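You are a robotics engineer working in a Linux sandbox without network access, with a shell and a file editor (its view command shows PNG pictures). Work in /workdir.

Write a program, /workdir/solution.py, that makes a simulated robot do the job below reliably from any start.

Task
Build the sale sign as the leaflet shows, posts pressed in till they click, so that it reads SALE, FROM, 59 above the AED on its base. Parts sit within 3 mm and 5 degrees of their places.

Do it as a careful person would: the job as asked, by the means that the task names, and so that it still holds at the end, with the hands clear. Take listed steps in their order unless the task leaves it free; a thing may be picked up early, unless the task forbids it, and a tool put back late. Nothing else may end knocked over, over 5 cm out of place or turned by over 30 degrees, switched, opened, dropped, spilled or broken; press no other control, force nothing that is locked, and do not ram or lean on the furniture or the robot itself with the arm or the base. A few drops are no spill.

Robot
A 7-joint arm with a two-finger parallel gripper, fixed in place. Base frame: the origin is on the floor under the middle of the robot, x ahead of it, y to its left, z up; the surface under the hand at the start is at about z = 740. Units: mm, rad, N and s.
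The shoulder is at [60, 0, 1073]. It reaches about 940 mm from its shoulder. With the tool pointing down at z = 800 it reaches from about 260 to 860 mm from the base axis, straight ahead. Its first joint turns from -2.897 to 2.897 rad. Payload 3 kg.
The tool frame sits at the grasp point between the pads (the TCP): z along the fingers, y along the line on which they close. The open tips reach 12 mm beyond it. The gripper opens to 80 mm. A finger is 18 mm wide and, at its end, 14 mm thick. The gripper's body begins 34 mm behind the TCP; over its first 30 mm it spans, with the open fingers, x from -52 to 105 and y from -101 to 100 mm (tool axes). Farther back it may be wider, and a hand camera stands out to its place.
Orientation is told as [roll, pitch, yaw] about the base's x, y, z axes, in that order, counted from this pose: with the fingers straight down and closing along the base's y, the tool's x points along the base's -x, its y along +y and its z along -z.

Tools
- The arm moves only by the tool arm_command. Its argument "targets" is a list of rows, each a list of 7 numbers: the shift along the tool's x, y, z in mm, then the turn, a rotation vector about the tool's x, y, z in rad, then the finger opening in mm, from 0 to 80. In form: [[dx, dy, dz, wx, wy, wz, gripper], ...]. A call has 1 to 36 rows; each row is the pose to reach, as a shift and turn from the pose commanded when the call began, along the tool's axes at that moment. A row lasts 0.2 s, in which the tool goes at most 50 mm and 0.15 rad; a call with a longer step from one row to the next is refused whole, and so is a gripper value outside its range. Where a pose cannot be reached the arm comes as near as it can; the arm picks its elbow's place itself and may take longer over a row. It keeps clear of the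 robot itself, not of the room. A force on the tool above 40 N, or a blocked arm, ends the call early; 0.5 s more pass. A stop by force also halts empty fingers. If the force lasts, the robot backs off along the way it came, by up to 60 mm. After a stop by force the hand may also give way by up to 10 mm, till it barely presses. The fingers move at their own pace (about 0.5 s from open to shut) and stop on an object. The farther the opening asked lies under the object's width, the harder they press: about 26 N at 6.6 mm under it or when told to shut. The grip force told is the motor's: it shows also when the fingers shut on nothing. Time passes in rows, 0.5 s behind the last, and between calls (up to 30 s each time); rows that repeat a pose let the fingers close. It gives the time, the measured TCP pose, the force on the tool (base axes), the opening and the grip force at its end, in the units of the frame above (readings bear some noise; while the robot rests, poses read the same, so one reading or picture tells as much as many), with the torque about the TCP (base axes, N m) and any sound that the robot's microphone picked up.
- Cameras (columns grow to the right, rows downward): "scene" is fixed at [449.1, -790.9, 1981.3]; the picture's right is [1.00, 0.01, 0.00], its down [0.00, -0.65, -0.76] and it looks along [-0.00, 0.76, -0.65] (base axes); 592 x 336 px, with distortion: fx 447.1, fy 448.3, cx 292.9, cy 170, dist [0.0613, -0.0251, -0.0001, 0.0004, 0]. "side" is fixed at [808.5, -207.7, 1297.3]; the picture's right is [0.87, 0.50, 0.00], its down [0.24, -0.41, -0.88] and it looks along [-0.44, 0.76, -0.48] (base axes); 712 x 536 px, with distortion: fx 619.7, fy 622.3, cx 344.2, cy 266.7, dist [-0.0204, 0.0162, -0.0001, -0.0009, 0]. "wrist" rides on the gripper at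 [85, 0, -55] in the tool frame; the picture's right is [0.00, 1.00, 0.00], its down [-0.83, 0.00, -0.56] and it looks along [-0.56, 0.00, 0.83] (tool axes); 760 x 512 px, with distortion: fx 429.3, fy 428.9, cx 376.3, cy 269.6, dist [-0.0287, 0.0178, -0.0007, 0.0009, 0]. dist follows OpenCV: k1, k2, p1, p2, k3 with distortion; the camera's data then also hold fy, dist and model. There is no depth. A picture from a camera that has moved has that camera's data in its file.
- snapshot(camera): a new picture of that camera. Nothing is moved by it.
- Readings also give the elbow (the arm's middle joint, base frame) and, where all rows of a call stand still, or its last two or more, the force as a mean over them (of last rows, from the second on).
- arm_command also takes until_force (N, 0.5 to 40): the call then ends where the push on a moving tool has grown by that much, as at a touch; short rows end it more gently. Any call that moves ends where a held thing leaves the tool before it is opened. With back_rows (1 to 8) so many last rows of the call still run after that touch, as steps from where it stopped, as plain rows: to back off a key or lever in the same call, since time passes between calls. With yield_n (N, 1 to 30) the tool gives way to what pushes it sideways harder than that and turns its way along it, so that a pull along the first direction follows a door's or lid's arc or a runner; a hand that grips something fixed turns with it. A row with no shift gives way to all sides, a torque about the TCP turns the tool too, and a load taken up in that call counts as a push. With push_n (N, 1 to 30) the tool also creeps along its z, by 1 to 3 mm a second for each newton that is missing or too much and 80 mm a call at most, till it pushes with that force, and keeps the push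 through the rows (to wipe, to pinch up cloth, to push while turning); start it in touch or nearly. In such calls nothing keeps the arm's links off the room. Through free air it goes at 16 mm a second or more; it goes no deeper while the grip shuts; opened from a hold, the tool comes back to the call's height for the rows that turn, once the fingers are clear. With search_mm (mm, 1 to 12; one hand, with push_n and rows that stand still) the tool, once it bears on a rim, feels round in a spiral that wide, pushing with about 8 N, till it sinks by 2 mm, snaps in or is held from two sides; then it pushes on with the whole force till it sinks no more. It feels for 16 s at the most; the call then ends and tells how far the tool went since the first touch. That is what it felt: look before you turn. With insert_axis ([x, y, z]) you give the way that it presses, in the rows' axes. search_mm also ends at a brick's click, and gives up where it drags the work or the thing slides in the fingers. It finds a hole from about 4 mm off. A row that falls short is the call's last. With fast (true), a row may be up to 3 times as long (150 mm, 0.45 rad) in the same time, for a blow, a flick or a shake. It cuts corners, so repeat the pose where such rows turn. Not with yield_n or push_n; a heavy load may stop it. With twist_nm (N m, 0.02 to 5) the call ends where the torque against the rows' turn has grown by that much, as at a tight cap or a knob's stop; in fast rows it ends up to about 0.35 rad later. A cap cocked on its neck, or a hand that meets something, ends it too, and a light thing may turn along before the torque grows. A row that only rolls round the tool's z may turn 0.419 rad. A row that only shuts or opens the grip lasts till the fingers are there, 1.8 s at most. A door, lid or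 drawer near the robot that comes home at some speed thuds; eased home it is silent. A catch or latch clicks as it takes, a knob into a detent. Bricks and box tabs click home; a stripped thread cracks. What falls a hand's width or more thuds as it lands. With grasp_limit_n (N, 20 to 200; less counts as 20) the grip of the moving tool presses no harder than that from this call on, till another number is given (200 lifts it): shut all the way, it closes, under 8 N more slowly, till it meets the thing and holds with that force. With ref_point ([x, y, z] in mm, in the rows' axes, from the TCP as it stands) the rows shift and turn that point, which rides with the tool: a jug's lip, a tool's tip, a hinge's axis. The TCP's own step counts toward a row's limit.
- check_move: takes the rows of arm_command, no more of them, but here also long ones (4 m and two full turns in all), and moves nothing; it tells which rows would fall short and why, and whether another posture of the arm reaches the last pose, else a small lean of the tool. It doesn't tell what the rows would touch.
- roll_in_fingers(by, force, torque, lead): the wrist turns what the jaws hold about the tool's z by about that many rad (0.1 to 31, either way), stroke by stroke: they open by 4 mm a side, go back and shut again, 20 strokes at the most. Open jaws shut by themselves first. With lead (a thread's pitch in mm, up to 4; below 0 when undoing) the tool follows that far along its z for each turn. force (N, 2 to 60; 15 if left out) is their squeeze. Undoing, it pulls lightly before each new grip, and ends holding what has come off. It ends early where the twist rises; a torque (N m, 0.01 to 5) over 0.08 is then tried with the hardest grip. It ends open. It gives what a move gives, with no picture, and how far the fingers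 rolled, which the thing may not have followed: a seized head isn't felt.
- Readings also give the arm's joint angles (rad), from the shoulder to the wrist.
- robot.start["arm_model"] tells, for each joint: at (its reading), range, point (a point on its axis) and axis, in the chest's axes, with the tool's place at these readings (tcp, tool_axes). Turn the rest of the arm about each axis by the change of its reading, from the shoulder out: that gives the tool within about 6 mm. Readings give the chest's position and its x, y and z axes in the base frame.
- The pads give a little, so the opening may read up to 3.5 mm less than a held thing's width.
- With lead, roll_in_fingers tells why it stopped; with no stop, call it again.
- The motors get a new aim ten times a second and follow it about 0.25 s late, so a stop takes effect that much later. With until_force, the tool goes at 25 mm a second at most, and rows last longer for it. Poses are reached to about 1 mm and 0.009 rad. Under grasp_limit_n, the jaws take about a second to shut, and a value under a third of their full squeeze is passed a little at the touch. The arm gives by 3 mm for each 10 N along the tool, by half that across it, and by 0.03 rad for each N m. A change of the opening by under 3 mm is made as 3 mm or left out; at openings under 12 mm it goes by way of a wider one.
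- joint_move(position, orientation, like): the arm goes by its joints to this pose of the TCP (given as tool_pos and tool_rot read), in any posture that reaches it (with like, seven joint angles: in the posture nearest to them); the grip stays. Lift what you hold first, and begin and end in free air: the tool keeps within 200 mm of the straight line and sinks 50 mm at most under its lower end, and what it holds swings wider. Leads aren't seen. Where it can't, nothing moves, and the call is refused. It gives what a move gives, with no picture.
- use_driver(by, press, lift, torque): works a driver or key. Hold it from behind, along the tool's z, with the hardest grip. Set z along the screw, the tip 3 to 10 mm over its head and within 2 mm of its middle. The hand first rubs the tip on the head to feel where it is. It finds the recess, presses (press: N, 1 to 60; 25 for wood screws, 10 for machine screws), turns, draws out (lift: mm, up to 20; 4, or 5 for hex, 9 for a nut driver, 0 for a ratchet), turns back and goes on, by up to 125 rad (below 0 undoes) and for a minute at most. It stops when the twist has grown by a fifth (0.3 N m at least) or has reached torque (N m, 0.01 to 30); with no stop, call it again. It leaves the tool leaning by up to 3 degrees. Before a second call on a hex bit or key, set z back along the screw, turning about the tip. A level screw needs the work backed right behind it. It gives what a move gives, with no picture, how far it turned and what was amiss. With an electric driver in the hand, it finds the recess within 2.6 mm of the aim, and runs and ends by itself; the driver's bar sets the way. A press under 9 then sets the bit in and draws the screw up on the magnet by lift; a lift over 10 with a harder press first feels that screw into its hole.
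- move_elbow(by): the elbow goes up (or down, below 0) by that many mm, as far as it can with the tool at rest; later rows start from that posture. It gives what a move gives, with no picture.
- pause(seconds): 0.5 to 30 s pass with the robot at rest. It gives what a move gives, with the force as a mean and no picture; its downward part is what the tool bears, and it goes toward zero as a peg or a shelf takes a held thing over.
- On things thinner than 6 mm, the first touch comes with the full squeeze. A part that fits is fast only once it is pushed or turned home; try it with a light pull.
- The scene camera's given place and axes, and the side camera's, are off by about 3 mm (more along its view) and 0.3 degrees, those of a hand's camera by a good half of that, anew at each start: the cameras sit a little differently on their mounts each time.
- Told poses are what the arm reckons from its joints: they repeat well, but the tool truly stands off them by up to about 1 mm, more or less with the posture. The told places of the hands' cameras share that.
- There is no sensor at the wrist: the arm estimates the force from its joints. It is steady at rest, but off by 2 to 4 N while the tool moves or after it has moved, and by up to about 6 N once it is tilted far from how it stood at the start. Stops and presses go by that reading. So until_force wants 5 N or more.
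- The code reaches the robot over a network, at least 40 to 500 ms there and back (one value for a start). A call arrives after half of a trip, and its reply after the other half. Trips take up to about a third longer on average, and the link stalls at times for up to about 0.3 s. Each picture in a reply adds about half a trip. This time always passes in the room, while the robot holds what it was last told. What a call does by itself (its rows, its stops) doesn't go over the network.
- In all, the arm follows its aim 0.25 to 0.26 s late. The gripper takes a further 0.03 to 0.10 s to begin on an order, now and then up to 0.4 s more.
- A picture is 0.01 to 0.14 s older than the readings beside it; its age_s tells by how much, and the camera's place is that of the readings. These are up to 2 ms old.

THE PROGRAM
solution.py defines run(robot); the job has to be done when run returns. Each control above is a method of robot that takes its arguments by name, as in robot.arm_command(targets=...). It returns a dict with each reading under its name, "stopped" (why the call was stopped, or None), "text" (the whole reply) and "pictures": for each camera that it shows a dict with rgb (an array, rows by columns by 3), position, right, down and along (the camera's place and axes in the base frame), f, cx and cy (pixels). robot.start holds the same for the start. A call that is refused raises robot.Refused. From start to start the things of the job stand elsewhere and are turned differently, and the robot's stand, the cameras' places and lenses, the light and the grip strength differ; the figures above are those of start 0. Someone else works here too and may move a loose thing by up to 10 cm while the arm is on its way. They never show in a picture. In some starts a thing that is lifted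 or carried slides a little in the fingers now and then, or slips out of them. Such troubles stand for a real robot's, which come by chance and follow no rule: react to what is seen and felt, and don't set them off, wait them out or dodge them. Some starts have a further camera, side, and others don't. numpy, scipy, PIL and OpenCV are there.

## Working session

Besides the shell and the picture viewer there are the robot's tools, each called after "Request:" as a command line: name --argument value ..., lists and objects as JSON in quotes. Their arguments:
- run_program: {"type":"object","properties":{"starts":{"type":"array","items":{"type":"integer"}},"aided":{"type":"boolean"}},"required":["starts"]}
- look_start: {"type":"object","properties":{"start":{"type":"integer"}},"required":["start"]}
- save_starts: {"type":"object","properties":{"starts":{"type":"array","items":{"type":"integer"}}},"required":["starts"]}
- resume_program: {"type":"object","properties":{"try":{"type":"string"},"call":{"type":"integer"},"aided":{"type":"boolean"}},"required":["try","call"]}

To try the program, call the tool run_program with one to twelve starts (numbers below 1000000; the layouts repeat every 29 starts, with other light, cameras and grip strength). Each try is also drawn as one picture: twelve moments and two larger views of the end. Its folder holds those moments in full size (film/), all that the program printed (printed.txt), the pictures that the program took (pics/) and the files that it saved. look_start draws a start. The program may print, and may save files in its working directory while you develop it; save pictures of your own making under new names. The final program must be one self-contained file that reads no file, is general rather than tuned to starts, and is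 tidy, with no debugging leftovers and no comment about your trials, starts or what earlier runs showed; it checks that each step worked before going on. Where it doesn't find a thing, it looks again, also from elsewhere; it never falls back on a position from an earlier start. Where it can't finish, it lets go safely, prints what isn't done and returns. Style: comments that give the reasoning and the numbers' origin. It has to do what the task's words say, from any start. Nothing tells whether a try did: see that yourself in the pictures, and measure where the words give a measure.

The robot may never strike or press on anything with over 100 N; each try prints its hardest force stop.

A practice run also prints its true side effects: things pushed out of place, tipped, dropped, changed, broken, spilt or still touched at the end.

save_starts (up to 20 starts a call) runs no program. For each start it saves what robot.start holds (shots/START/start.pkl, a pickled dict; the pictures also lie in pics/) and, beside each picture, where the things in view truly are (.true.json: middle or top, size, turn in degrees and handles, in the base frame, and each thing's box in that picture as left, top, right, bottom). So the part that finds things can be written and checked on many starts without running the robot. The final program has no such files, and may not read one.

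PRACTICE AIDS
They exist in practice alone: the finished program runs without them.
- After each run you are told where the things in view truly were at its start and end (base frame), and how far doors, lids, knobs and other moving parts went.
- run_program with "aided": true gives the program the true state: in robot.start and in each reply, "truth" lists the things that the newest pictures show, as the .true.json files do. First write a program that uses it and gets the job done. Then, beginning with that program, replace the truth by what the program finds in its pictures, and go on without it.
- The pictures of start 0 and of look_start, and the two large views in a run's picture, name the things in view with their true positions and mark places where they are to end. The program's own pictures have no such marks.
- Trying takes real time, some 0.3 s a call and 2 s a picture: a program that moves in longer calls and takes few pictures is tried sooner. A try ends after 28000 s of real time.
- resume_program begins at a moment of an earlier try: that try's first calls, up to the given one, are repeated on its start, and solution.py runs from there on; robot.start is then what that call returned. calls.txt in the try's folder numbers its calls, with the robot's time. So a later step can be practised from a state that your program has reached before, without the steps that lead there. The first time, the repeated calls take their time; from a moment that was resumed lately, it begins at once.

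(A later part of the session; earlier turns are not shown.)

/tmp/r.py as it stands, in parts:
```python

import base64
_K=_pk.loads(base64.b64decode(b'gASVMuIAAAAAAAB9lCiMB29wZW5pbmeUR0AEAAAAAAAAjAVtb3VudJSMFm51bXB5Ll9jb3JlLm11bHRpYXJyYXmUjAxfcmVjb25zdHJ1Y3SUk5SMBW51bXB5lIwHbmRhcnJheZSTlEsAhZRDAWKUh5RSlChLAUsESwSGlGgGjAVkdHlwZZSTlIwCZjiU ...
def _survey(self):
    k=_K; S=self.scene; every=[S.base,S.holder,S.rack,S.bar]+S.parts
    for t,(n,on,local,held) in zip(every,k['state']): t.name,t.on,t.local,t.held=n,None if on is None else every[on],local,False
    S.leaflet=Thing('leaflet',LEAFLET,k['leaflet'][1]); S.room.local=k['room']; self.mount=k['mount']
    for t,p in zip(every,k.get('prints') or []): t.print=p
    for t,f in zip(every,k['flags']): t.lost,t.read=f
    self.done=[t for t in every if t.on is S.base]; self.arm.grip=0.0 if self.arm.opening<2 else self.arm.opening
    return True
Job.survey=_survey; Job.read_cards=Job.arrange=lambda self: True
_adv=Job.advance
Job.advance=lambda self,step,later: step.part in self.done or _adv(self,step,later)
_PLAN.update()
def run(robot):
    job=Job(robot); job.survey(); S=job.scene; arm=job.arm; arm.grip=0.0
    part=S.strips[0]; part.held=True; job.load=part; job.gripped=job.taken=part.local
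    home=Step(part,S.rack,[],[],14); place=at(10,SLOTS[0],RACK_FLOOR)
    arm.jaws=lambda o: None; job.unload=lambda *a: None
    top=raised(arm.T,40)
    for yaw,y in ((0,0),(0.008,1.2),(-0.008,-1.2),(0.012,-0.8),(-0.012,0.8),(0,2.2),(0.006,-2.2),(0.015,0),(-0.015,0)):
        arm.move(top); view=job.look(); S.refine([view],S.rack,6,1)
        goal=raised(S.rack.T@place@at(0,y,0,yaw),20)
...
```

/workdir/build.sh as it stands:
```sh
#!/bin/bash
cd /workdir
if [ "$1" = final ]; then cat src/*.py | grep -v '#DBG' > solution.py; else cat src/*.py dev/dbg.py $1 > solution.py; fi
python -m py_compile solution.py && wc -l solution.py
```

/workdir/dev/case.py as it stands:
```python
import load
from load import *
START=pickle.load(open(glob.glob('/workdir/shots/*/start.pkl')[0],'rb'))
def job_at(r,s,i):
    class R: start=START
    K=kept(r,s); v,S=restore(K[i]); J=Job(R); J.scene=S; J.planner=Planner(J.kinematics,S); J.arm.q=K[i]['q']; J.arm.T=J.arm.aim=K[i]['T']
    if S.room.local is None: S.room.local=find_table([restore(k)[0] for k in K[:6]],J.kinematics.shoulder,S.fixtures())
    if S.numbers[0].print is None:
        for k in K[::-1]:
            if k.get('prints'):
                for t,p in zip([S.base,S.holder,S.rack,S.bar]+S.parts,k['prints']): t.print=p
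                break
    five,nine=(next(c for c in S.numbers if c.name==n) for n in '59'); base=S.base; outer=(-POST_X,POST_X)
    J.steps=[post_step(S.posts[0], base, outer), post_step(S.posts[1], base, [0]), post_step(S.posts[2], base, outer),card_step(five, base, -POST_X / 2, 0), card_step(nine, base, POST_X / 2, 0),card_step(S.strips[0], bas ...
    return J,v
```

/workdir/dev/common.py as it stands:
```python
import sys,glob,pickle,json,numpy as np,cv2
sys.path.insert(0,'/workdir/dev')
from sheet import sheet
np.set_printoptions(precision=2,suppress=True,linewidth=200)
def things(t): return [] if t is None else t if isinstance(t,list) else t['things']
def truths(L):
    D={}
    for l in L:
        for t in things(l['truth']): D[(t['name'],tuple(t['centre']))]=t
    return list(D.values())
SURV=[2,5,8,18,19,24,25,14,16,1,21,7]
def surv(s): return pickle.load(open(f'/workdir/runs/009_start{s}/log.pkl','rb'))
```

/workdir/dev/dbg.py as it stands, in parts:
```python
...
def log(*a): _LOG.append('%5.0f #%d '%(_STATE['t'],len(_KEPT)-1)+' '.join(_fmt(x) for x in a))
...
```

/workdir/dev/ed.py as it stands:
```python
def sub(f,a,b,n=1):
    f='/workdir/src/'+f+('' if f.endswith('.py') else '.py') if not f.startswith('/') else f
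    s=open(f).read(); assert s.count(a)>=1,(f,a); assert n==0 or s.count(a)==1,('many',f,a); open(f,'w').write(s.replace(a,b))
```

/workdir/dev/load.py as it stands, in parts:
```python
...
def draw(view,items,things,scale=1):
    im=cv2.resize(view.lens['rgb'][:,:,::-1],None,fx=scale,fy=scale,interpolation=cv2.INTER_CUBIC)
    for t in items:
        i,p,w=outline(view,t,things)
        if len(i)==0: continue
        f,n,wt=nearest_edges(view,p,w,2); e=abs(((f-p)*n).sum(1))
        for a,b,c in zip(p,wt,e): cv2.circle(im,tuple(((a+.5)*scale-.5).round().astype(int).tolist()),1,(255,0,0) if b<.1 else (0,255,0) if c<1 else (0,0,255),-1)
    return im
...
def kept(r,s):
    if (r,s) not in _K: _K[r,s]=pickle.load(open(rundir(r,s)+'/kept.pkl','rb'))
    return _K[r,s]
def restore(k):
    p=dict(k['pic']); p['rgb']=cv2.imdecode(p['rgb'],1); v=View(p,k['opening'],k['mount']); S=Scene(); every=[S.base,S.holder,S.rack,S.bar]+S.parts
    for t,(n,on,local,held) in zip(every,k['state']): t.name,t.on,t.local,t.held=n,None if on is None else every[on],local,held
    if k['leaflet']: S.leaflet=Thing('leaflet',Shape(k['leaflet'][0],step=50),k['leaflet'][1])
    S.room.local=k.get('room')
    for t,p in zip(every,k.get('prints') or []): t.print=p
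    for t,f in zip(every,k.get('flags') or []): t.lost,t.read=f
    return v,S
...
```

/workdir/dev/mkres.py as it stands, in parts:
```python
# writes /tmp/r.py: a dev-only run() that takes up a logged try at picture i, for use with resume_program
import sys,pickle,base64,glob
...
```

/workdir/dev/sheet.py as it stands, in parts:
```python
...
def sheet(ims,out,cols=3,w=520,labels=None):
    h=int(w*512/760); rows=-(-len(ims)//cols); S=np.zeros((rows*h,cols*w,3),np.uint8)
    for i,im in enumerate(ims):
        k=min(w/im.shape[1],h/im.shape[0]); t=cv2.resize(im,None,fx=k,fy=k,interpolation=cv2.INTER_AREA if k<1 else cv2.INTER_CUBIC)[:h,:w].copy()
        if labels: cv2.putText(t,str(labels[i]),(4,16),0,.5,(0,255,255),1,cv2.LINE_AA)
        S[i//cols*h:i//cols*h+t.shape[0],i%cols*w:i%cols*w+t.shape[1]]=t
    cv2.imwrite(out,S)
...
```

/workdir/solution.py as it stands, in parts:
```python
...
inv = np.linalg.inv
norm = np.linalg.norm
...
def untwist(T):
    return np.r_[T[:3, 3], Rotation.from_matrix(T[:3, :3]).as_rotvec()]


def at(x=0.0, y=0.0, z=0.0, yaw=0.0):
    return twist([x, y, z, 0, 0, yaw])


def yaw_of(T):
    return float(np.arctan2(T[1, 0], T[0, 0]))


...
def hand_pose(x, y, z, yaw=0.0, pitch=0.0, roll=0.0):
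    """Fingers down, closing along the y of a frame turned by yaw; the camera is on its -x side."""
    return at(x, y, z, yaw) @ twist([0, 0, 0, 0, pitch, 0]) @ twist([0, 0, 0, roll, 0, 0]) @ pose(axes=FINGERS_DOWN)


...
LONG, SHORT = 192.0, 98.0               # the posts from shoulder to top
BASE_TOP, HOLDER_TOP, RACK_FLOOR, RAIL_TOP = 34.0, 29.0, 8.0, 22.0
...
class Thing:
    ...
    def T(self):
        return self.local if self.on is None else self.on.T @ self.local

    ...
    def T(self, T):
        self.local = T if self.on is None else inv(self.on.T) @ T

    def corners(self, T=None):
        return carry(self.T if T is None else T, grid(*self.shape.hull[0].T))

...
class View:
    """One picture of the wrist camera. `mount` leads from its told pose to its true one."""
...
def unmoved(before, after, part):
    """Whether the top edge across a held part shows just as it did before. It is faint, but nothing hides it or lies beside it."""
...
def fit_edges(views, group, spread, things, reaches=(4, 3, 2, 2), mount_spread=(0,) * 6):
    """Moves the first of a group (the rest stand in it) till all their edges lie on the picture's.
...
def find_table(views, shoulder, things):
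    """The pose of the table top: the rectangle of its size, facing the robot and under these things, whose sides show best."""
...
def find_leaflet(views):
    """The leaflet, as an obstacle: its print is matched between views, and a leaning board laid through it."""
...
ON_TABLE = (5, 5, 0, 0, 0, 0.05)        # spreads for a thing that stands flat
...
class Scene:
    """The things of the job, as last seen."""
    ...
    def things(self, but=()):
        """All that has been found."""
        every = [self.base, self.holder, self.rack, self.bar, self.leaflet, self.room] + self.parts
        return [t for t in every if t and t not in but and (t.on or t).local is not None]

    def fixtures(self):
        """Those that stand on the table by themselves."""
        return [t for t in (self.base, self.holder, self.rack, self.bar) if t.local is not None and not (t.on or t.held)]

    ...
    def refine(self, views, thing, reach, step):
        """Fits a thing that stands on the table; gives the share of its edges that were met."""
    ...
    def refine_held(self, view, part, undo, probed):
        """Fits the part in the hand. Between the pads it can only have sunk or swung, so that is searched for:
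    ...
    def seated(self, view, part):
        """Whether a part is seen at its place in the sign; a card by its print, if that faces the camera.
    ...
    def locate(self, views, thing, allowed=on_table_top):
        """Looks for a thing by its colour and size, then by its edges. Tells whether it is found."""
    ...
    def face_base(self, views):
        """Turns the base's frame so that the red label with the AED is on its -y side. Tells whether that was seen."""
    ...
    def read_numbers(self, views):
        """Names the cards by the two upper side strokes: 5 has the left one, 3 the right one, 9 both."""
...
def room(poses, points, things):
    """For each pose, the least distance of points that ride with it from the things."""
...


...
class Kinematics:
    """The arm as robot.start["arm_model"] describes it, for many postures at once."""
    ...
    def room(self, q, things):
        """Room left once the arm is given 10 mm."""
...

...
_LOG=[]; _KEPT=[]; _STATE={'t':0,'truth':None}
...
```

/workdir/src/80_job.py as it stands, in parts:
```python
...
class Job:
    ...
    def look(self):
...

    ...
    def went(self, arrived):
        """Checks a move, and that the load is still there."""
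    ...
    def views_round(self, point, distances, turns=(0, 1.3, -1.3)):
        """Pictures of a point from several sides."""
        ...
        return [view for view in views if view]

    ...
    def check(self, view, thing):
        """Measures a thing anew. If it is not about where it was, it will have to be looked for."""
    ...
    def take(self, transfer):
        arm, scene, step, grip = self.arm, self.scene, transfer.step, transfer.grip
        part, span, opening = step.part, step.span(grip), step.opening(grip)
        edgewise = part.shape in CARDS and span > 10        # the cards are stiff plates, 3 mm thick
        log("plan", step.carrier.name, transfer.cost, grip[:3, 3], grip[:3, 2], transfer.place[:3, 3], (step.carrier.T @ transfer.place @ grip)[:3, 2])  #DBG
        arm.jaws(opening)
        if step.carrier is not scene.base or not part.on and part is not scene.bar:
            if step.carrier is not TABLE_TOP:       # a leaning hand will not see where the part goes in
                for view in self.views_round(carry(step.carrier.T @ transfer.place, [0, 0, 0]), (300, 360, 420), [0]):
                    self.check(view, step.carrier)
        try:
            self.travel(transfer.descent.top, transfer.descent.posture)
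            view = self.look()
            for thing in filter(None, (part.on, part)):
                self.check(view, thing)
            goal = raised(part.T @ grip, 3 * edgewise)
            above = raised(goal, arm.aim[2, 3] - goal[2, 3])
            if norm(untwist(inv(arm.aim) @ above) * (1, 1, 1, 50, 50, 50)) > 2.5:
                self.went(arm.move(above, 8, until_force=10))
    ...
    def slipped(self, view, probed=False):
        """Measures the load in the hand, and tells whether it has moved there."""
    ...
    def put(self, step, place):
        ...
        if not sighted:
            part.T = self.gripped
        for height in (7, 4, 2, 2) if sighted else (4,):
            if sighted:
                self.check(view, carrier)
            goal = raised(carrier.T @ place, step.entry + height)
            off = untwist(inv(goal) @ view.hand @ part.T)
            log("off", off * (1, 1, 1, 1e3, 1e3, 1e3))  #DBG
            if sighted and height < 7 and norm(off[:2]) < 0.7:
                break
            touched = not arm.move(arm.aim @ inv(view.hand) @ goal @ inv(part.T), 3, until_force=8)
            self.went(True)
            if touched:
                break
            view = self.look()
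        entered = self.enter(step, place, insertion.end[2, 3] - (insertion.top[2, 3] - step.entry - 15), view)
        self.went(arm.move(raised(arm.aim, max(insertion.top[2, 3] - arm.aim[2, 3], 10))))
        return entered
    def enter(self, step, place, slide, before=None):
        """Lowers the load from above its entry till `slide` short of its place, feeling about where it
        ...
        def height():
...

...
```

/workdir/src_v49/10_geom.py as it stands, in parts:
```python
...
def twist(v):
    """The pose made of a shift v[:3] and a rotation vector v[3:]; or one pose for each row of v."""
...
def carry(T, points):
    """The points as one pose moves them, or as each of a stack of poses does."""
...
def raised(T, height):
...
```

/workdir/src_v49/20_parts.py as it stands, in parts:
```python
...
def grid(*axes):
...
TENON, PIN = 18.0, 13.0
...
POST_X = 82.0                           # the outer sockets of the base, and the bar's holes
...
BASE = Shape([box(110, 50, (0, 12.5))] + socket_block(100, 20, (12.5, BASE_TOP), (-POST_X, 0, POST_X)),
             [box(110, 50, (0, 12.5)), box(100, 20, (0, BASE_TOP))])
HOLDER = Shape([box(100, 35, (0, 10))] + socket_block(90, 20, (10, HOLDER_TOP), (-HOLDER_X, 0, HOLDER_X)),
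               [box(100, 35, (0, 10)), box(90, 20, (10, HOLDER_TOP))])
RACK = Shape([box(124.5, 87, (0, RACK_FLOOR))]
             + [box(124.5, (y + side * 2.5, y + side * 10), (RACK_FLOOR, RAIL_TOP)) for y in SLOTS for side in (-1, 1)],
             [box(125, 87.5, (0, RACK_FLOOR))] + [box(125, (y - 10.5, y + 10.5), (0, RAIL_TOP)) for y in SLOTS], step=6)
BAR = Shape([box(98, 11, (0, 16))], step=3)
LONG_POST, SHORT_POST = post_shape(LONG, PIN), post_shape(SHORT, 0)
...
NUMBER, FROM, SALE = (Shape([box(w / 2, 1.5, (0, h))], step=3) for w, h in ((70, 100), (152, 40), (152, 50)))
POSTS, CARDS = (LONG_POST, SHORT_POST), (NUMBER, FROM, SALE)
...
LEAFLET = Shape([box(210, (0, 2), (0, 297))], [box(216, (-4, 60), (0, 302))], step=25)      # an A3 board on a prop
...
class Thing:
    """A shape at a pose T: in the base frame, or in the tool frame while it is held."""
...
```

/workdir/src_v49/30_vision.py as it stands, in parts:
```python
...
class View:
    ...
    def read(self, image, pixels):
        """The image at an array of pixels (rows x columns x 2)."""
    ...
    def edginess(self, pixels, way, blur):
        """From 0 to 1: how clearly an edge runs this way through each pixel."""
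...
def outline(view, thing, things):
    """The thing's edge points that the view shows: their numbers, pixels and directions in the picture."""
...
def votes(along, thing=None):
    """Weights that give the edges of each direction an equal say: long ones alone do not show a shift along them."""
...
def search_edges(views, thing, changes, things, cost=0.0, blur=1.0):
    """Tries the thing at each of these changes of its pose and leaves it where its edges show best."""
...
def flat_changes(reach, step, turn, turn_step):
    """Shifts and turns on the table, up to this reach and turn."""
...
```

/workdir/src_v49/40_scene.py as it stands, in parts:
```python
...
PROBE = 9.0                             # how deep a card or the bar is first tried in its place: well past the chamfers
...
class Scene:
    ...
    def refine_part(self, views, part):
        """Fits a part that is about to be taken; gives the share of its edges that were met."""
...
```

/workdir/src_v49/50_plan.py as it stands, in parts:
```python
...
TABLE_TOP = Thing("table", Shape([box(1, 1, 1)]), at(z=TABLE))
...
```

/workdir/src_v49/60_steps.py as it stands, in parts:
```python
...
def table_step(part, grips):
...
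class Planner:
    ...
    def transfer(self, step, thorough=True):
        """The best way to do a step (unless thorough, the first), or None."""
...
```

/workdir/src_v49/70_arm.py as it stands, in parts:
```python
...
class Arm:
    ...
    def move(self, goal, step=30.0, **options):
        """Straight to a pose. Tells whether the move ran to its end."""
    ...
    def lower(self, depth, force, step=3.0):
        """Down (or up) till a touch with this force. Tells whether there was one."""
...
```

```bash
cd /workdir/dev; cat load.py | head -40; cat > t151.py <<'EOF'
from case import *
import json
def pic(n,opening,mount,d='/workdir/runs/050_start151/pics'):
    j=json.load(open(f'{d}/{n:03d}_wrist.json')); j['rgb']=cv2.imread(f'{d}/{n:03d}_wrist.png')[...,::-1].copy(); return View(j,opening,mount)
S=Scene(); I=np.eye(4); K=Kinematics(START)
V=[pic(n,80,I) for n in (1,5,9,12,16,19)]
S.leaflet=find_leaflet(V); print([S.locate(V,t) for t in (S.base,S.rack,S.holder,S.bar)]); S.room.local=find_table(V,K.shoulder,S.fixtures())
C=[pic(n,80,I) for n in (24,28,32,35)]; S.refine(C,S.base,8,2)
print(fit_edges(C,[S.base],ON_TABLE,S.things(),(8,6,4,3,2,2),(2,2,2,.004,.004,.004)),S.face_base(C)); M=C[0].mount; B=S.base.T; print(B[:3,3],np.degrees(yaw_of(B)))
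print(S.read_numbers([pic(40,80,M)]),[c.name for c in S.numbers])
five,nine=(next(c for c in S.numbers if c.name==n) for n in '59')
for t,x,z in zip(S.posts+[five,nine]+S.strips,(-82,0,82,-41,41,0,0),(0,0,0,0,0,100,140)): t.on,t.local=S.base,at(x,0,BASE_TOP+z)
pickle.dump((S,M),open('/tmp/s151.pkl','wb'))
for n in (246,):
    v=pic(n,23,M); print(n,S.refine([v],S.base,4,1),untwist(inv(B)@S.base.T)*(1,1,1,1e3,1e3,1e3))
pickle.dump((S,M),open('/tmp/s151.pkl','wb'))
bar=S.bar; bar.held=True; bar.local=inv(hand_pose(-28,0,15)); 
for n in (307,309):
    v=pic(n,21.6,M); print(S.refine_held(v,bar,I,False),untwist(bar.T@hand_pose(-28,0,15))*(1,1,1,1e3,1e3,1e3)); print(n,S.refine([v],S.base,4,1),untwist(inv(B)@S.base.T)*(1,1,1,1e3,1e3,1e3), 'bar in base',untwist(inv(B)@v.hand@bar.T@at(yaw=np.pi))*(1,1,1,1e3,1e3,1e3))
g=bar.T; v2=pic(311,21.6,M); print('unmoved',unmoved(v,v2,bar),load._LOG[-1:] if hasattr(load,'_LOG') else '')
print(S.refine_held(v2,bar,I,True),untwist(bar.T@inv(g))*(1,1,1,1e3,1e3,1e3),norm((bar.corners()-bar.corners(g))[:,::2],axis=1).max())
bar.held=False
for n in (319,322,325):
    v=pic(n,41.6,M); bar.on,bar.local=S.base,at(0,0,BASE_TOP+LONG); print(n,S.refine([v],S.base,4,1),untwist(inv(B)@S.base.T)*(1,1,1,1e3,1e3,1e3),S.seated(v,bar))
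import solution; print('\n'.join(solution._LOG[-12:]))
EOF
python t151.py
```

```text
from common import *
import time
for f in sorted(glob.glob('/workdir/src/*.py')): exec(compile(open(f).read(),f,'exec'))
def true_pose(T,name,k=0):
    t=[t for t in T if t['name']==name][k]; return at(*t['centre'][:2],TABLE,np.radians(t['yaw']))
def true_fixtures(T):
    return dict(base=true_pose(T,'sign base'),bar=true_pose(T,'black top bar'),holder=true_pose(T,'short post')@at(60),rack=true_pose(T,'red word strip')@at(-10,62.5))
def err(A,B,sym=False):
    d=inv(A)@B; y=np.degrees(yaw_of(d))
    if sym: y=(y+90)%180-90
    return np.r_[d[:2,3],y].round(1)
def draw(view,items,things,scale=1):
    im=cv2.resize(view.lens['rgb'][:,:,::-1],None,fx=scale,fy=scale,interpolation=cv2.INTER_CUBIC)
    for t in items:
        i,p,w=outline(view,t,things)
        if len(i)==0: continue
        f,n,wt=nearest_edges(view,p,w,2); e=abs(((f-p)*n).sum(1))
        for a,b,c in zip(p,wt,e): cv2.circle(im,tuple(((a+.5)*scale-.5).round().astype(int).tolist()),1,(255,0,0) if b<.1 else (0,255,0) if c<1 else (0,0,255),-1)
    return im
def log(*a): print(*a) if VERBOSE else None
VERBOSE=False
def odd(r): pass
def keep(*a): pass
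def compare(*a): pass
def rundir(r,s): return glob.glob(f'/workdir/runs/{r:03d}_start{s}')[0]
_K={}
def kept(r,s):
    if (r,s) not in _K: _K[r,s]=pickle.load(open(rundir(r,s)+'/kept.pkl','rb'))
    return _K[r,s]
def restore(k):
    p=dict(k['pic']); p['rgb']=cv2.imdecode(p['rgb'],1); v=View(p,k['opening'],k['mount']); S=Scene(); every=[S.base,S.holder,S.rack,S.bar]+S.parts
    for t,(n,on,local,held) in zip(every,k['state']): t.name,t.on,t.local,t.held=n,None if on is None else every[on],local,held
    if k['leaflet']: S.leaflet=Thing('leaflet',Shape(k['leaflet'][0],step=50),k['leaflet'][1])
    S.room.local=k.get('room')
    for t,p in zip(every,k.get('prints') or []): t.print=p
    for t,f in zip(every,k.get('flags') or []): t.lost,t.read=f
    return v,S
def mishap(*a): pass
def true_of(*a): pass
def probed(o):
[True, True, True, True]
(0.786718488091805, 1861) True
[368.2  411.17 740.  ] -107.33601669369807
True ['9', '3', '5']
246 0.7077165401911325 [ 0.21 -0.32  0.    0.    0.   -1.69]
0.7195735321325414 [ 0.74  0.   -0.1   0.    0.4   0.  ]
307 0.7709188986101051 [  0.02   0.8    0.     0.     0.   -10.37] bar in base [  0.91  -1.54 253.59  -3.12  -5.73  -5.88]
0.7647746520132579 [ 0.78  0.   -0.15  0.    0.59  0.  ]
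309 0.8068350659313477 [-0.04  0.48  0.    0.    0.   -8.23] bar in base [  0.02   0.99 245.8    5.78  -2.69 -14.63]
unmoved True 
0.7989622599061799 [ 0.01  0.    0.71  0.   -5.5   0.  ] 1.1025897733059922
319 0.7053680019070008 [-0.11  2.53  0.    0.    0.    3.33] False
322 0.737724161276223 [-0.26  2.47  0.    0.    0.    2.42] True
325 0.7418972298337376 [-0.26  2.46  0.    0.    0.    2.76] True
```

```bash
cd /workdir/dev; python - <<'EOF'
import cv2,numpy as np
ims=[]
for n in (309,311):
    im=cv2.imread(f'/workdir/runs/050_start151/pics/{n}_wrist.png')[70:512,230:510].astype(np.float32)
    im=(255*(im/255)**0.55).astype(np.uint8); ims.append(cv2.resize(im,None,fx=2,fy=2,interpolation=cv2.INTER_CUBIC))
d=np.clip(128+3*(ims[1].astype(int)-ims[0]),0,255).astype(np.uint8)
cv2.imwrite('/workdir/v/sheet.png',np.hstack(ims+[d]))
EOF
```

```text
(no output)
```

View /workdir/v/sheet.png

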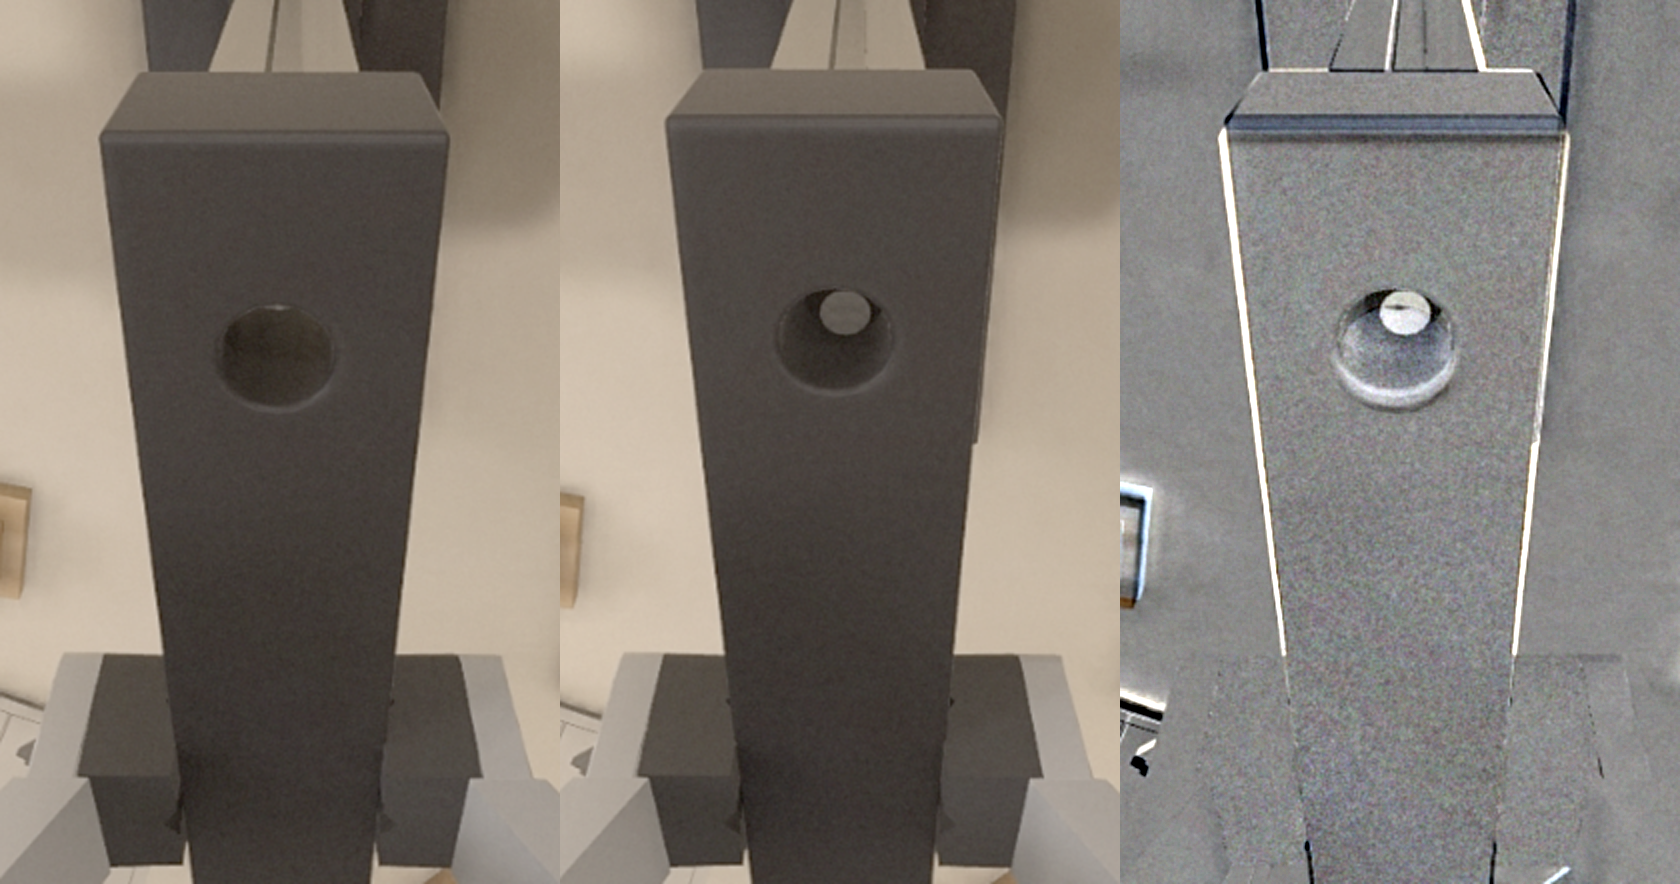

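```bash
cd /workdir/dev; cat > t151b.py <<'EOF'
from case import *
import json
load.VERBOSE=True
def pic(n,opening,mount,d='/workdir/runs/050_start151/pics'):
    j=json.load(open(f'{d}/{n:03d}_wrist.json')); j['rgb']=cv2.imread(f'{d}/{n:03d}_wrist.png')[...,::-1].copy(); return View(j,opening,mount)
S,M=pickle.load(open('/tmp/s151.pkl','rb')); I=np.eye(4)
for t,sh in zip([S.base,S.holder,S.rack,S.bar]+S.parts,[BASE,HOLDER,RACK,BAR,LONG_POST,SHORT_POST,LONG_POST,NUMBER,NUMBER,NUMBER,FROM,SALE]): t.shape=sh
bar=S.bar; bar.held=True; bar.local=inv(hand_pose(-28,0,15)); 
v=pic(309,21.6,M); S.refine_held(v,bar,I,False); g=bar.T; a=draw(v,[bar],S.things(),2)
v2=pic(311,21.6,M); print(unmoved(v,v2,bar)); S.refine_held(v2,bar,I,True); b=draw(v2,[bar],S.things(),2)
for sw in np.arange(-0.07,0.071,0.01):
    bar.T=twist([0,0,0,0,sw,0])@g; i,p,w=outline(v2,bar,S.things()); e=v2.edginess(p[None],w[None],1.0)[0]@votes(BAR.along[i],bar)
    sh=fit_edges([v2],[bar],(0.7,0,0.5,0,0.006,0),S.things(),(3,2,2))[0]; print('%.2f edginess %.2f share %.2f'%(sw,e,sh),(untwist(bar.T@inv(g))*(1,1,1,1e3,1e3,1e3)).round(1))
cv2.imwrite('/workdir/v/sheet.png',np.hstack([x[140:1024,460:1020] for x in (a,b)]))
EOF
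python t151b.py
```

```text
held [0.7747217742397505, 0.7695028379559518] [ 0.5   1.43 33.41]
unmoved 0.30148852
True
held [0.7898573259470845, 0.838521463805888] [  0.14   0.22 -29.06]
-0.07 edginess 0.65 share 0.91 [  0.4   0.   -0.8   0.  -58.9   0. ]
-0.06 edginess 0.68 share 0.89 [  0.4   0.   -0.6   0.  -54.7   0. ]
-0.05 edginess 0.69 share 0.86 [  0.4   0.   -0.5   0.  -51.2   0. ]
-0.04 edginess 0.68 share 0.93 [  0.2   0.   -0.1   0.  -38.4   0. ]
-0.03 edginess 0.68 share 0.89 [  0.2   0.    0.1   0.  -33.5   0. ]
-0.02 edginess 0.69 share 0.73 [  0.1   0.    0.3   0.  -25.9   0. ]
-0.01 edginess 0.66 share 0.81 [  0.    0.    0.6   0.  -12.2   0. ]
0.00 edginess 0.63 share 0.77 [ 0.   0.   0.7  0.  -5.4  0. ]
0.01 edginess 0.57 share 0.55 [0.  0.  0.8 0.  4.4 0. ]
0.02 edginess 0.51 share 0.53 [-0.   0.   1.   0.  12.9  0. ]
0.03 edginess 0.47 share 0.51 [-0.   0.   1.2  0.  21.8  0. ]
0.04 edginess 0.43 share 0.44 [ 0.   0.   1.2  0.  32.9  0. ]
0.05 edginess 0.37 share 0.39 [ 0.   0.   1.2  0.  43.6  0. ]
0.06 edginess 0.32 share 0.23 [ 0.3  0.   0.4  0.  58.4  0. ]
0.07 edginess 0.26 share 0.20 [-0.3  0.   0.2  0.  69.1  0. ]
```

View /workdir/v/sheet.png

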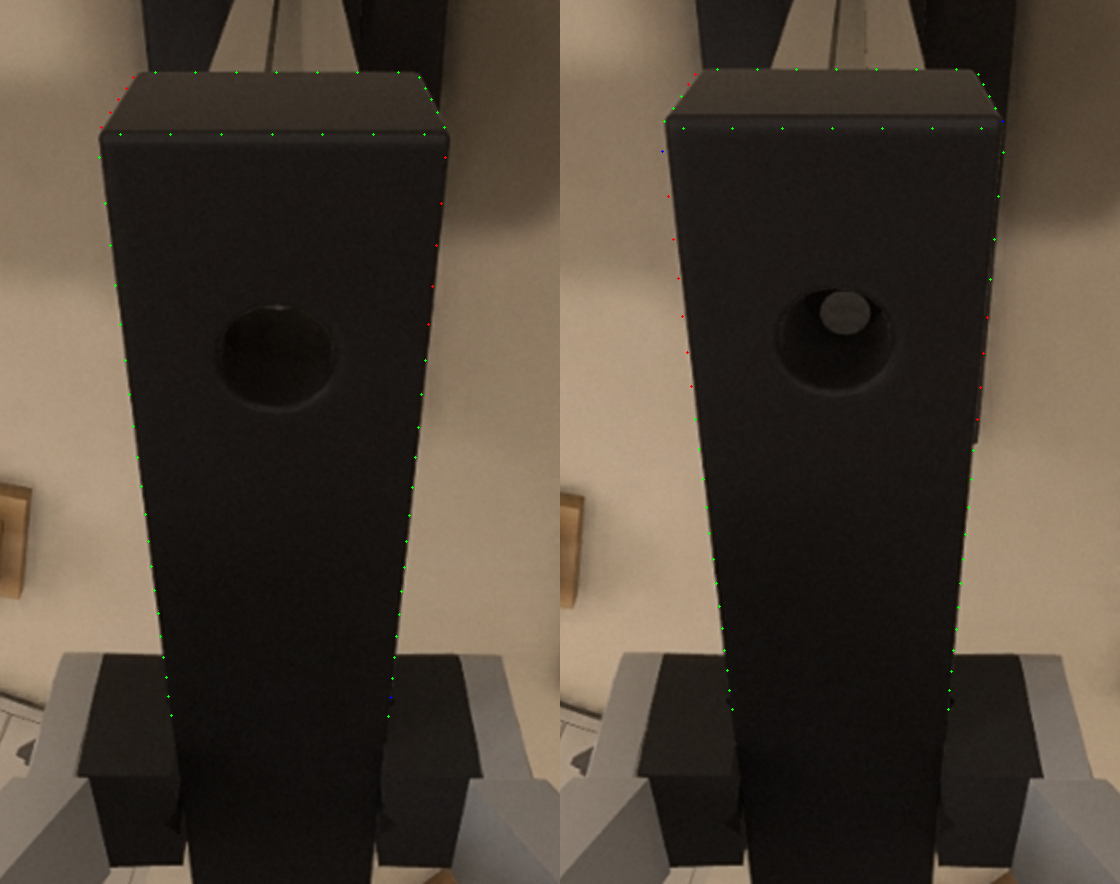

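```bash
cd /workdir/dev; sed -n '/== top bar/,$p' ../runs/048_start129/log.txt | grep -v " way \|  cand" | cut -c1-120 | head -30; grep -n -B1 -A22 "def seated" ../src/40_scene.py; grep -n -A10 "def refine(" ../src/40_scene.py; grep -n -A11 "def check" ../src/80_job.py; grep -n -A14 "caught = False" ../src/80_job.py; grep -n "PROBE" ../src/*.py
```

```text
  428 #70 == top bar
  428 #70 slide top bar [18.0 -108.0 0.00] 0 [0.42 0.24 -0.88]
  449 #70 slid [758.3 378.5 771.1] [0.60 3.50 5.60] 0.00
  450 #70 search top bar [748.7 410.6 748.0]
  471 #73 found 3 1.00 [748.4 412.8 748.2] ()
  490 #76 found 3 0.87 [748.6 412.6 748.3] ()
  490 #76 lies None True [0.00 0.00 1.00] [748.8 412.6 748.0]
  490 #76 plan base 2.38 [-28.0 0.00 15.0] [0.15 0.00 -0.99] [0.00 0.00 226.0] [-0.09 0.12 -0.99]
  501 #77 check top bar 0.80 [0.19 -0.04 0.00 0.00 0.00 1.55]
  505 #78 grasp off [-1.08 0.27 0.34 -1.44 -1.54 -2.86] 21.30
  507 #79 held (0.37 0.35) [-0.03 0.61 -1.73]
  507 #79 load 0.37 [-0.04 0.00 0.39 0.00 -6.52 0.00] 0.86
  513 #80 held (0.59 0.58) [0.35 0.32 14.9]
  513 #80 load 0.59 [0.30 0.00 -0.17 0.00 6.21 0.00] 0.78
  516 #81 held (0.42 0.57) [0.28 0.36 14.8]
  516 #81 load 0.57 [0.28 0.00 0.36 0.00 14.8 0.00] 2.32
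  516 #81 check base 0.62 [3.57 3.73 0.00 0.00 0.00 -1.90]
  516 #81 off [2.20 3.38 7.18 -4.79 13.1 -1.92]
  517 #82 check base 0.70 [0.15 -0.02 0.00 0.00 0.00 1.27]
  517 #82 off [0.24 0.21 3.05 0.38 2.64 -2.84]
  520 #83 unmoved 0.99
  522 #83 down [0.00 0.00] True -1.72 0.00
  530 #84 check base 0.67 [-0.42 1.23 0.00 0.00 0.00 -1.12]
  530 #84 seated top bar 0.91 0.98
  530 #84 slide card rack [14.2 55.6 0.00] 38 [0.00 0.00 -1.00]
  540 #85 check card rack 0.88 [2.13 2.60 0.00 0.00 0.00 -7.51]
  550 #85 slid [302.4 653.1 769.5] [0.10 1.80 -0.40] 20.10
  558 #86 locate card rack 0.73
  558 #86 found again card rack [-0.30 -0.62 0.00]
  565 #87 check base 0.67 [0.28 0.07 0.00 0.00 0.00 0.58]
125-
126:    def seated(self, view, part):
127-        """Whether a part is seen at its place in the sign; a card by its print, if that faces the camera.
128-
129-        A slanted view tells heights to about 3 mm, but a part that is caught on its way down is off by much more.
130-        """
131-        things, place = self.things(), part.T
132-        with self.supposing():
133-            if part.shape in CARDS and carry(inv(place), view.told[:3, 3])[1] < -100:
134-                matches = []
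135-                for height in range(-4, 17, 2):
136-                    part.T = raised(place, height)
137-                    matches.append((print_match([view], part, things), height))
138-                log("seated", part.name, max(matches))  #DBG
139-                return max(matches)[0] > 0.6 and max(matches)[1] < 5
140-            middle = at(*part.shape.middle)
141-            changes = grid([0], [0], np.arange(-2, 14.1, 0.5), [0], np.arange(-7, 7.1, 0.5) / part.shape.size.max(), [0])
142-            search_edges([view], part, middle @ twist(changes) @ inv(middle), things,
143-                         cost=0.01 * (abs(changes[:, 2]) + 100 * abs(changes[:, 4])))
144-            share, _ = fit_edges([view], [part], (0.7, 0.2, 1, 0.003, 0.005, 0.003), things)
145-            log("seated", part.name, share, part.off(place))  #DBG
146-            return share > 0.3 and part.off(place) < 5.5
147-
148-    def lay_flat(self, views, part):
54:    def refine(self, views, thing, reach, step):
55-        """Fits a thing that stands on the table; gives the share of its edges that were met."""
56-        things, turn_step = self.things(), step / thing.shape.high[0]
57-        changes = flat_changes(reach, step, (reach // step + 1) // 2 * turn_step, turn_step)
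58-        search_edges(views, thing, changes, things, cost=0.002 * norm(changes[:, :2], axis=1), blur=0.6 + 0.3 * step)
59-        # What is pressed into the base shows its place too; in holder and rack the parts have play.
60-        group = [thing] + [t for t in self.posts if t.on is thing is self.base]
61-        share, count = fit_edges(views, group, ON_TABLE, things)
62-        return share if count > 30 else 0.0
63-
64-    def review(self, views, but):
180:    def check(self, view, thing):
181-        """Measures a thing anew. If it is not about where it was, it will have to be looked for."""
182-        before, scene = thing.T, self.scene
183-        share = scene.refine([view], thing, 4, 1) if thing in (scene.base, scene.holder, scene.rack) else scene.refine_part([view], thing)
184-        log("check", thing.name, share, untwist(inv(before) @ thing.T) * (1, 1, 1, 1e3, 1e3, 1e3))  #DBG
185-        if share < (0.5 if thing.on or thing in (scene.holder, scene.rack) else 0.38):       # black or bare metal shows fewer edges
186-            thing.T, thing.lost = before, not thing.vouched
187-            if thing.lost:
188-                raise Trouble(f"the {thing.name} is not where it was")
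189-
190-    def find_again(self, thing):
191-        """Looks for a thing that stands on the table near where it was, from one side after the other."""
478:            caught = False
479-            if step.carrier is scene.base and not post:
480-                # Where a card or the bar catches on a post, it swings in the fingers with hardly any force.
481-                caught = arm.lower(height() - step.entry + PROBE, 8, 3)
482-                self.went(True)
483-                view = self.look()
484-                if not unmoved(before, view, part) and self.slipped(view, probed=True):
485-                    return False
486-            # A card that runs in its grooves may rub hard enough to stop the hand; it then only has to go on.
487-            for _ in range(3 if step.carrier is scene.base and part.shape in CARDS else 1):
488-                stopped = caught or arm.lower(height() - slide + (4 if slide < 1 else 0), 8, 3)
489-                self.went(True)
490-                if not stopped or height() < slide + 4:
491-                    break
492-            log("down", nudge, stopped, height(), slide)  #DBG
../src/40_scene.py:7:PROBE = 9.0                             # how deep a card or the bar is first tried in its place: well past the chamfers
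../src/40_scene.py:113:        likely = falls.min(1) > -PROBE - 1 if probed else falls.mean(1) > sinks - 1
../src/80_job.py:481:                caught = arm.lower(height() - step.entry + PROBE, 8, 3)
```

```bash
cd /workdir/dev; cat > st_rev.py <<'EOF'
from case import *
import re,gc
out=[]
for d in sorted(glob.glob('/workdir/runs/0[234]*_start*')):
    try: L=open(d+'/log.txt').read()
    except: continue
    r,s=int(d.split('/')[-1][:3]),int(d.split('start')[-1])
    if r<26: continue
    F=[(int(m.group(1)),int(m.group(2))) for m in re.finditer(r'#(\d+) found (\d) ',L)]
    if not F: continue
    K=pickle.load(open(d+'/kept.pkl','rb'))
    for i,n in F:
        if i+1>=len(K) or i-n+1<0: continue
        a,b=K[i]['state'],K[i+1]['state']
        ch=[untwist(inv(a[j][2])@b[j][2])[[0,1,5]]*(1,1,1e3) for j in range(3)]
        out.append((r,s,i,n,ch))
    del K; gc.collect()
pickle.dump(out,open('/tmp/rev.pkl','wb'))
for j,name in enumerate(('base','holder','rack')):
    c=np.array([o[4][j] for o in out]); m=norm(c[:,:2],axis=1)+abs(c[:,2])*0.1
    print(name,len(c),'corner change pct 50/75/90/97',np.percentile(m,[50,75,90,97]).round(1),'yaw',np.percentile(abs(c[:,2]),[50,75,90,97]).round(1))
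for o in sorted(out,key=lambda o:-norm(o[4][0]*(1,1,.1)))[:10]: print(o[:4],o[4][0].round(1))
EOF
python st_rev.py
```

```text
base 311 corner change pct 50/75/90/97 [1.  1.3 2.1 3.1] yaw [1.7 3.5 7.4 9.6]
holder 311 corner change pct 50/75/90/97 [0.6 1.1 1.7 2.8] yaw [0.9 2.1 4.2 9.5]
rack 311 corner change pct 50/75/90/97 [0.5 1.3 2.1 4.5] yaw [0.8 2.5 4.6 9.9]
(27, 5, 103, 3) [  2.9   3.3 -39.3]
(37, 98, 125, 3) [-3.5  2.8  3.2]
(48, 129, 76, 3) [-3.  -2.8 -4.1]
(27, 5, 106, 3) [-1.6 -2.5 27.5]
(43, 118, 102, 3) [  1.8   3.  -18. ]
(27, 6, 34, 3) [3.1 0.4 6.6]
(27, 5, 56, 3) [-2.   2.2 -6.3]
(28, 51, 104, 3) [-2.5  0.8 10.6]
(37, 96, 66, 3) [ 1.9 -2.2 -1.1]
(43, 118, 130, 3) [-1.9 -2.1  0.2]
```

```bash
cd /workdir/dev; cat > e.py <<'EOF'
from ed import sub
sub('40_scene','''    def refine(self, views, thing, reach, step):
        """Fits a thing that stands on the table; gives the share of its edges that were met."""
        things, turn_step = self.things(), step / thing.shape.high[0]
        changes = flat_changes(reach, step, (reach // step + 1) // 2 * turn_step, turn_step)
''','''    def refine(self, views, thing, reach, step, turns=True):
        """Fits a thing that stands on the table; gives the share of its edges that were met."""
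        things, turn_step = self.things(), step / thing.shape.high[0]
        changes = flat_changes(reach, step, (reach // step + 1) // 2 * turn_step * turns, turn_step)
''')
sub('40_scene','''        share, count = fit_edges(views, group, ON_TABLE, things)
''','''        share, count = fit_edges(views, group, np.multiply(ON_TABLE, (1, 1, 1, 1, 1, turns)), things)
''')
sub('40_scene','''            middle = at(*part.shape.middle)
            changes = grid([0], [0], np.arange(-2, 14.1, 0.5), [0], np.arange(-7, 7.1, 0.5) / part.shape.size.max(), [0])
            search_edges([view], part, middle @ twist(changes) @ inv(middle), things,
                         cost=0.01 * (abs(changes[:, 2]) + 100 * abs(changes[:, 4])))
''','''            # Either end may have stayed up by itself: that of the bar on the tip of its pin.
            middle, ends = at(*part.shape.middle), grid(*[np.arange(-2, PIN + 2.1, 0.5)] * 2)
            changes = np.zeros((len(ends), 6))
            changes[:, 2], changes[:, 4] = ends.mean(1), (ends[:, 0] - ends[:, 1]) / min(part.shape.size[0], 2 * POST_X)
            search_edges([view], part, middle @ twist(changes) @ inv(middle), things, cost=0.005 * abs(ends).sum(1))
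''')
sub('40_scene','''            return share > 0.3 and part.off(place) < 5.5
''','''            return share > (0.3 if part.shape in CARDS else 0.5) and part.off(place) < 5.5       # a card's sides are in the grooves
''')
sub('40_scene','''PROBE = 9.0                             # how deep a card or the bar is first tried in its place: well past the chamfers''',
'''PROBE = 9.0                             # how deep a card is first tried in its place: well past the chamfers''')
sub('80_job','''        share = scene.refine([view], thing, 4, 1) if thing in (scene.base, scene.holder, scene.rack) else scene.refine_part([view], thing)
''','''        if thing in (scene.base, scene.holder, scene.rack):
            # The bar in the hand hides all of the base but one end, which does not tell how it is turned.
            share = scene.refine([view], thing, 4, 1, turns=self.load is not scene.bar)
        else:
            share = scene.refine_part([view], thing)
''')
sub('80_job','''        if step.carrier is not scene.base or not part.on and part is not scene.bar:
            if step.carrier is not TABLE_TOP:       # a leaning hand will not see where the part goes in
                for view in self.views_round(carry(step.carrier.T @ transfer.place, [0, 0, 0]), (300, 360, 420), [0]):
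                    self.check(view, step.carrier)
''','''        if step.carrier is not TABLE_TOP and not (part.on and step.carrier is scene.base):
            # A leaning hand will not see where the part goes in, and the bar will hide it.
            for view in self.views_round(carry(step.carrier.T @ transfer.place, [0, 0, 0]), (300, 360, 420), [0]):
                self.check(view, step.carrier)
''')
sub('80_job','''            if sighted and height < 7 and norm(off[:2]) < 0.7:
''','''            if sighted and height < 7 and max(norm(off[:2]), abs(off[5]) * part.shape.high[0]) < 0.7:
''')
sub('80_job','''                # Where a card or the bar catches on a post, it swings in the fingers with hardly any force.
                caught = arm.lower(height() - step.entry + PROBE, 8, 3)
''','''                # Where a card or the bar catches on a post, it swings in the fingers with hardly any force.
                # The bar goes all the way before the look: its rounded edges would hide a lesser swing.
                caught = arm.lower(height() + (4 if part is scene.bar else PROBE - step.entry), 8, 3)
''')
EOF
python e.py; cat > t_seat.py <<'EOF'
from case import *
import re,gc,json
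res=[]
load.log=lambda *a: res.append(a)
for d in sorted(glob.glob('/workdir/runs/0[234]*_start*')):
    try: L=open(d+'/log.txt').read()
    except: continue
    r,s=int(d.split('/')[-1][:3]),int(d.split('start')[-1])
    F=[(int(m.group(1)),m.group(2),float(m.group(3)),float(m.group(4))) for m in re.finditer(r'#(\d+) seated (top bar|5|9|FROM|SALE) ([\d.]+) ([\d.]+)',L)]
    if r<26 or not F: continue
    K=pickle.load(open(d+'/kept.pkl','rb'))
    for i,name,sh,off in F:
        v,S=restore(K[i]); p=next(t for t in S.parts+[S.bar] if t.name==name)
        if p.on is not S.base:
            x,z={'5':(-41,0),'9':(41,0),'FROM':(0,100),'SALE':(0,140),'top bar':(0,LONG)}[name]; p.on,p.local=S.base,at(x,0,BASE_TOP+z)
        S.refine([v],S.base,4,1); ok=S.seated(v,p); print(r,s,i,name,'old',sh,off,'new',np.round(res[-1][2:],2),ok)
    del K; gc.collect()
EOF
python t_seat.py > /tmp/seat.txt; wc -l /tmp/seat.txt; grep False /tmp/seat.txt; grep -v "top bar" /tmp/seat.txt | head -20;  grep "top bar" /tmp/seat.txt | tr -d '[]' | sort -k10 -n | head -6; grep "top bar" /tmp/seat.txt | tr -d '[]' | sort -k11 -rn | head -4; sed -i 's/^import solution.*//' t151.py; sed -i 's/^S=Scene()/load.VERBOSE=True; S=Scene()/' t151.py; python t151.py | tail -9
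```

```text
169 /tmp/seat.txt
27 5 89 top bar old 0.3 15.29 new [ 0.32 17.27] False
27 5 90 top bar old 0.23 4.12 new [ 0.27 16.98] False
27 5 90 top bar old 0.23 4.12 new  0.27 16.98 False
27 5 89 top bar old 0.3 15.29 new  0.32 17.27 False
43 120 74 top bar old 0.61 2.2 new 0.61 2.19 True
43 120 75 top bar old 0.61 2.2 new 0.61 2.45 True
37 95 75 top bar old 0.66 0.78 new 0.66 0.78 True
28 47 117 top bar old 0.72 1.02 new 0.82 1.01 True
27 5 89 top bar old 0.3 15.29 new  0.32 17.27 False
27 5 90 top bar old 0.23 4.12 new  0.27 16.98 False
43 120 75 top bar old 0.61 2.2 new 0.61 2.45 True
43 120 74 top bar old 0.61 2.2 new 0.61 2.19 True
unmoved True 
held [0.7989622599061799, 0.8618489722744759] [  0.12   0.25 -29.12]
0.7989622599061799 [ 0.01  0.    0.71  0.   -5.5   0.  ] 1.1025897733059922
seated top bar 0.9893067189449294 15.976773276368347
319 0.7053680019070008 [-0.11  2.53  0.    0.    0.    3.33] False
seated top bar 0.989247311827957 15.915626716824326
322 0.737724161276223 [-0.26  2.47  0.    0.    0.    2.42] False
seated top bar 0.989247311827957 15.890314141533986
325 0.7418972298337376 [-0.26  2.46  0.    0.    0.    2.76] False
```

```bash
cd /workdir/dev; cat > mk151.py <<'EOF'
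from case import *
import base64
S,M=pickle.load(open('/tmp/s151.pkl','rb')); every=[S.base,S.holder,S.rack,S.bar]+S.parts
S.bar.on,S.bar.local=S.base,at(0,0,BASE_TOP+LONG,np.pi)
k=dict(state=[(t.name,None if t.on is None else every.index(t.on),t.local,False) for t in every],prints=[t.print for t in every],leaflet=S.leaflet.T,room=S.room.local,mount=M)
open('/tmp/r.py','w').write('''
import base64
_K=_pk.loads(base64.b64decode(%r)); _MODE=%r
def _survey(self):
    k=_K; S=self.scene; every=[S.base,S.holder,S.rack,S.bar]+S.parts
    for t,(n,on,local,held) in zip(every,k['state']): t.name,t.on,t.local,t.held=n,None if on is None else every[on],local,False
    S.leaflet=Thing('leaflet',LEAFLET,k['leaflet']); S.room.local=k['room']; self.mount=k['mount']
    for t,p in zip(every,k['prints']): t.print=p
    self.done=[t for t in S.parts if t.on is S.base]; self.arm.grip=42.0
    return True
Job.survey=_survey; Job.read_cards=lambda self: True
def _arrange(self):
    if _MODE=='held':
        S=self.scene; bar=S.bar; step=self.steps[-1]; place=bar.local; self.arm.grip=0.0
        self.gripped=self.taken=inv(hand_pose(-28,0,15)); self.load,bar.on,bar.held,bar.local=bar,None,True,self.gripped
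        aside=table_step(bar,[]); self.targets=[(step,place)]+[(aside,at(523,216,0,1.1))]*2
        v=self.look(); self.slipped(v); e=self.enter(step,place,0,v); log('ENTERED',e); self.went(self.arm.move(raised(self.arm.aim,28)))
    return True
Job.arrange=_arrange
_adv=Job.advance
Job.advance=lambda self,step,later: step.part in self.done or _adv(self,step,later)
'''%(base64.b64encode(pickle.dumps(k)),sys.argv[1]))
EOF
python mk151.py free; cd ..; ./build.sh /tmp/r.py
```

```text
2417 solution.py
```

Request:
resume_program --try "runs/050_start151" --call 277

```text
start 151: the program ran to its end; ended at 532 s after 58 calls; force stops 0; side effects: none; picture: runs/052_start151/film.png
truly, at the start (base frame, mm): sign base middle [369.0, 413.0, 757.0], turned -108.0 degrees; number nine card middle [111.0, 781.0, 798.0], turned -16.0 degrees; number five card middle [274.0, 735.0, 798.0], turned -16.0 degrees; red word strip middle [168.0, 635.0, 768.0], turned -16.0 degrees; white word strip middle [185.0, 692.0, 773.0], turned -16.0 degrees; black top bar middle [523.0, 216.0, 748.0], turned 64.0 degrees; long post middle [641.0, 492.0, 862.0], turned -32.0 degrees; short post middle [590.0, 524.0, 809.0], turned -32.0 degrees; long post middle [691.0, 461.0, 862.0], turned -32.0 degrees; post holder middle [641.0, 492.0, 754.0], turned -32.0 degrees; card rack middle [176.0, 697.0, 751.0], turned -16.0 degrees; number three card middle [193.0, 758.0, 798.0], turned -16.0 degrees
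truly, at the end (base frame, mm): sign base middle [369.0, 413.0, 757.0], turned -108.0 degrees; number nine card middle [357.0, 375.0, 824.0], turned -108.0 degrees; number five card middle [382.0, 452.0, 824.0], turned -108.0 degrees; red word strip middle [369.0, 413.0, 894.0], turned -108.0 degrees; white word strip middle [369.0, 413.0, 939.0], turned -108.0 degrees; black top bar middle [370.0, 412.0, 974.0], turned -108.0 degrees; long post middle [394.0, 491.0, 868.0], turned 72.0 degrees; short post middle [369.0, 413.0, 814.0], turned 72.0 degrees; long post middle [345.0, 335.0, 868.0], turned 72.0 degrees; number three card middle [192.0, 756.0, 798.0], turned -16.0 degrees; card rack middle [175.0, 696.0, 751.0], turned -16.0 degrees
The sign is built.
```

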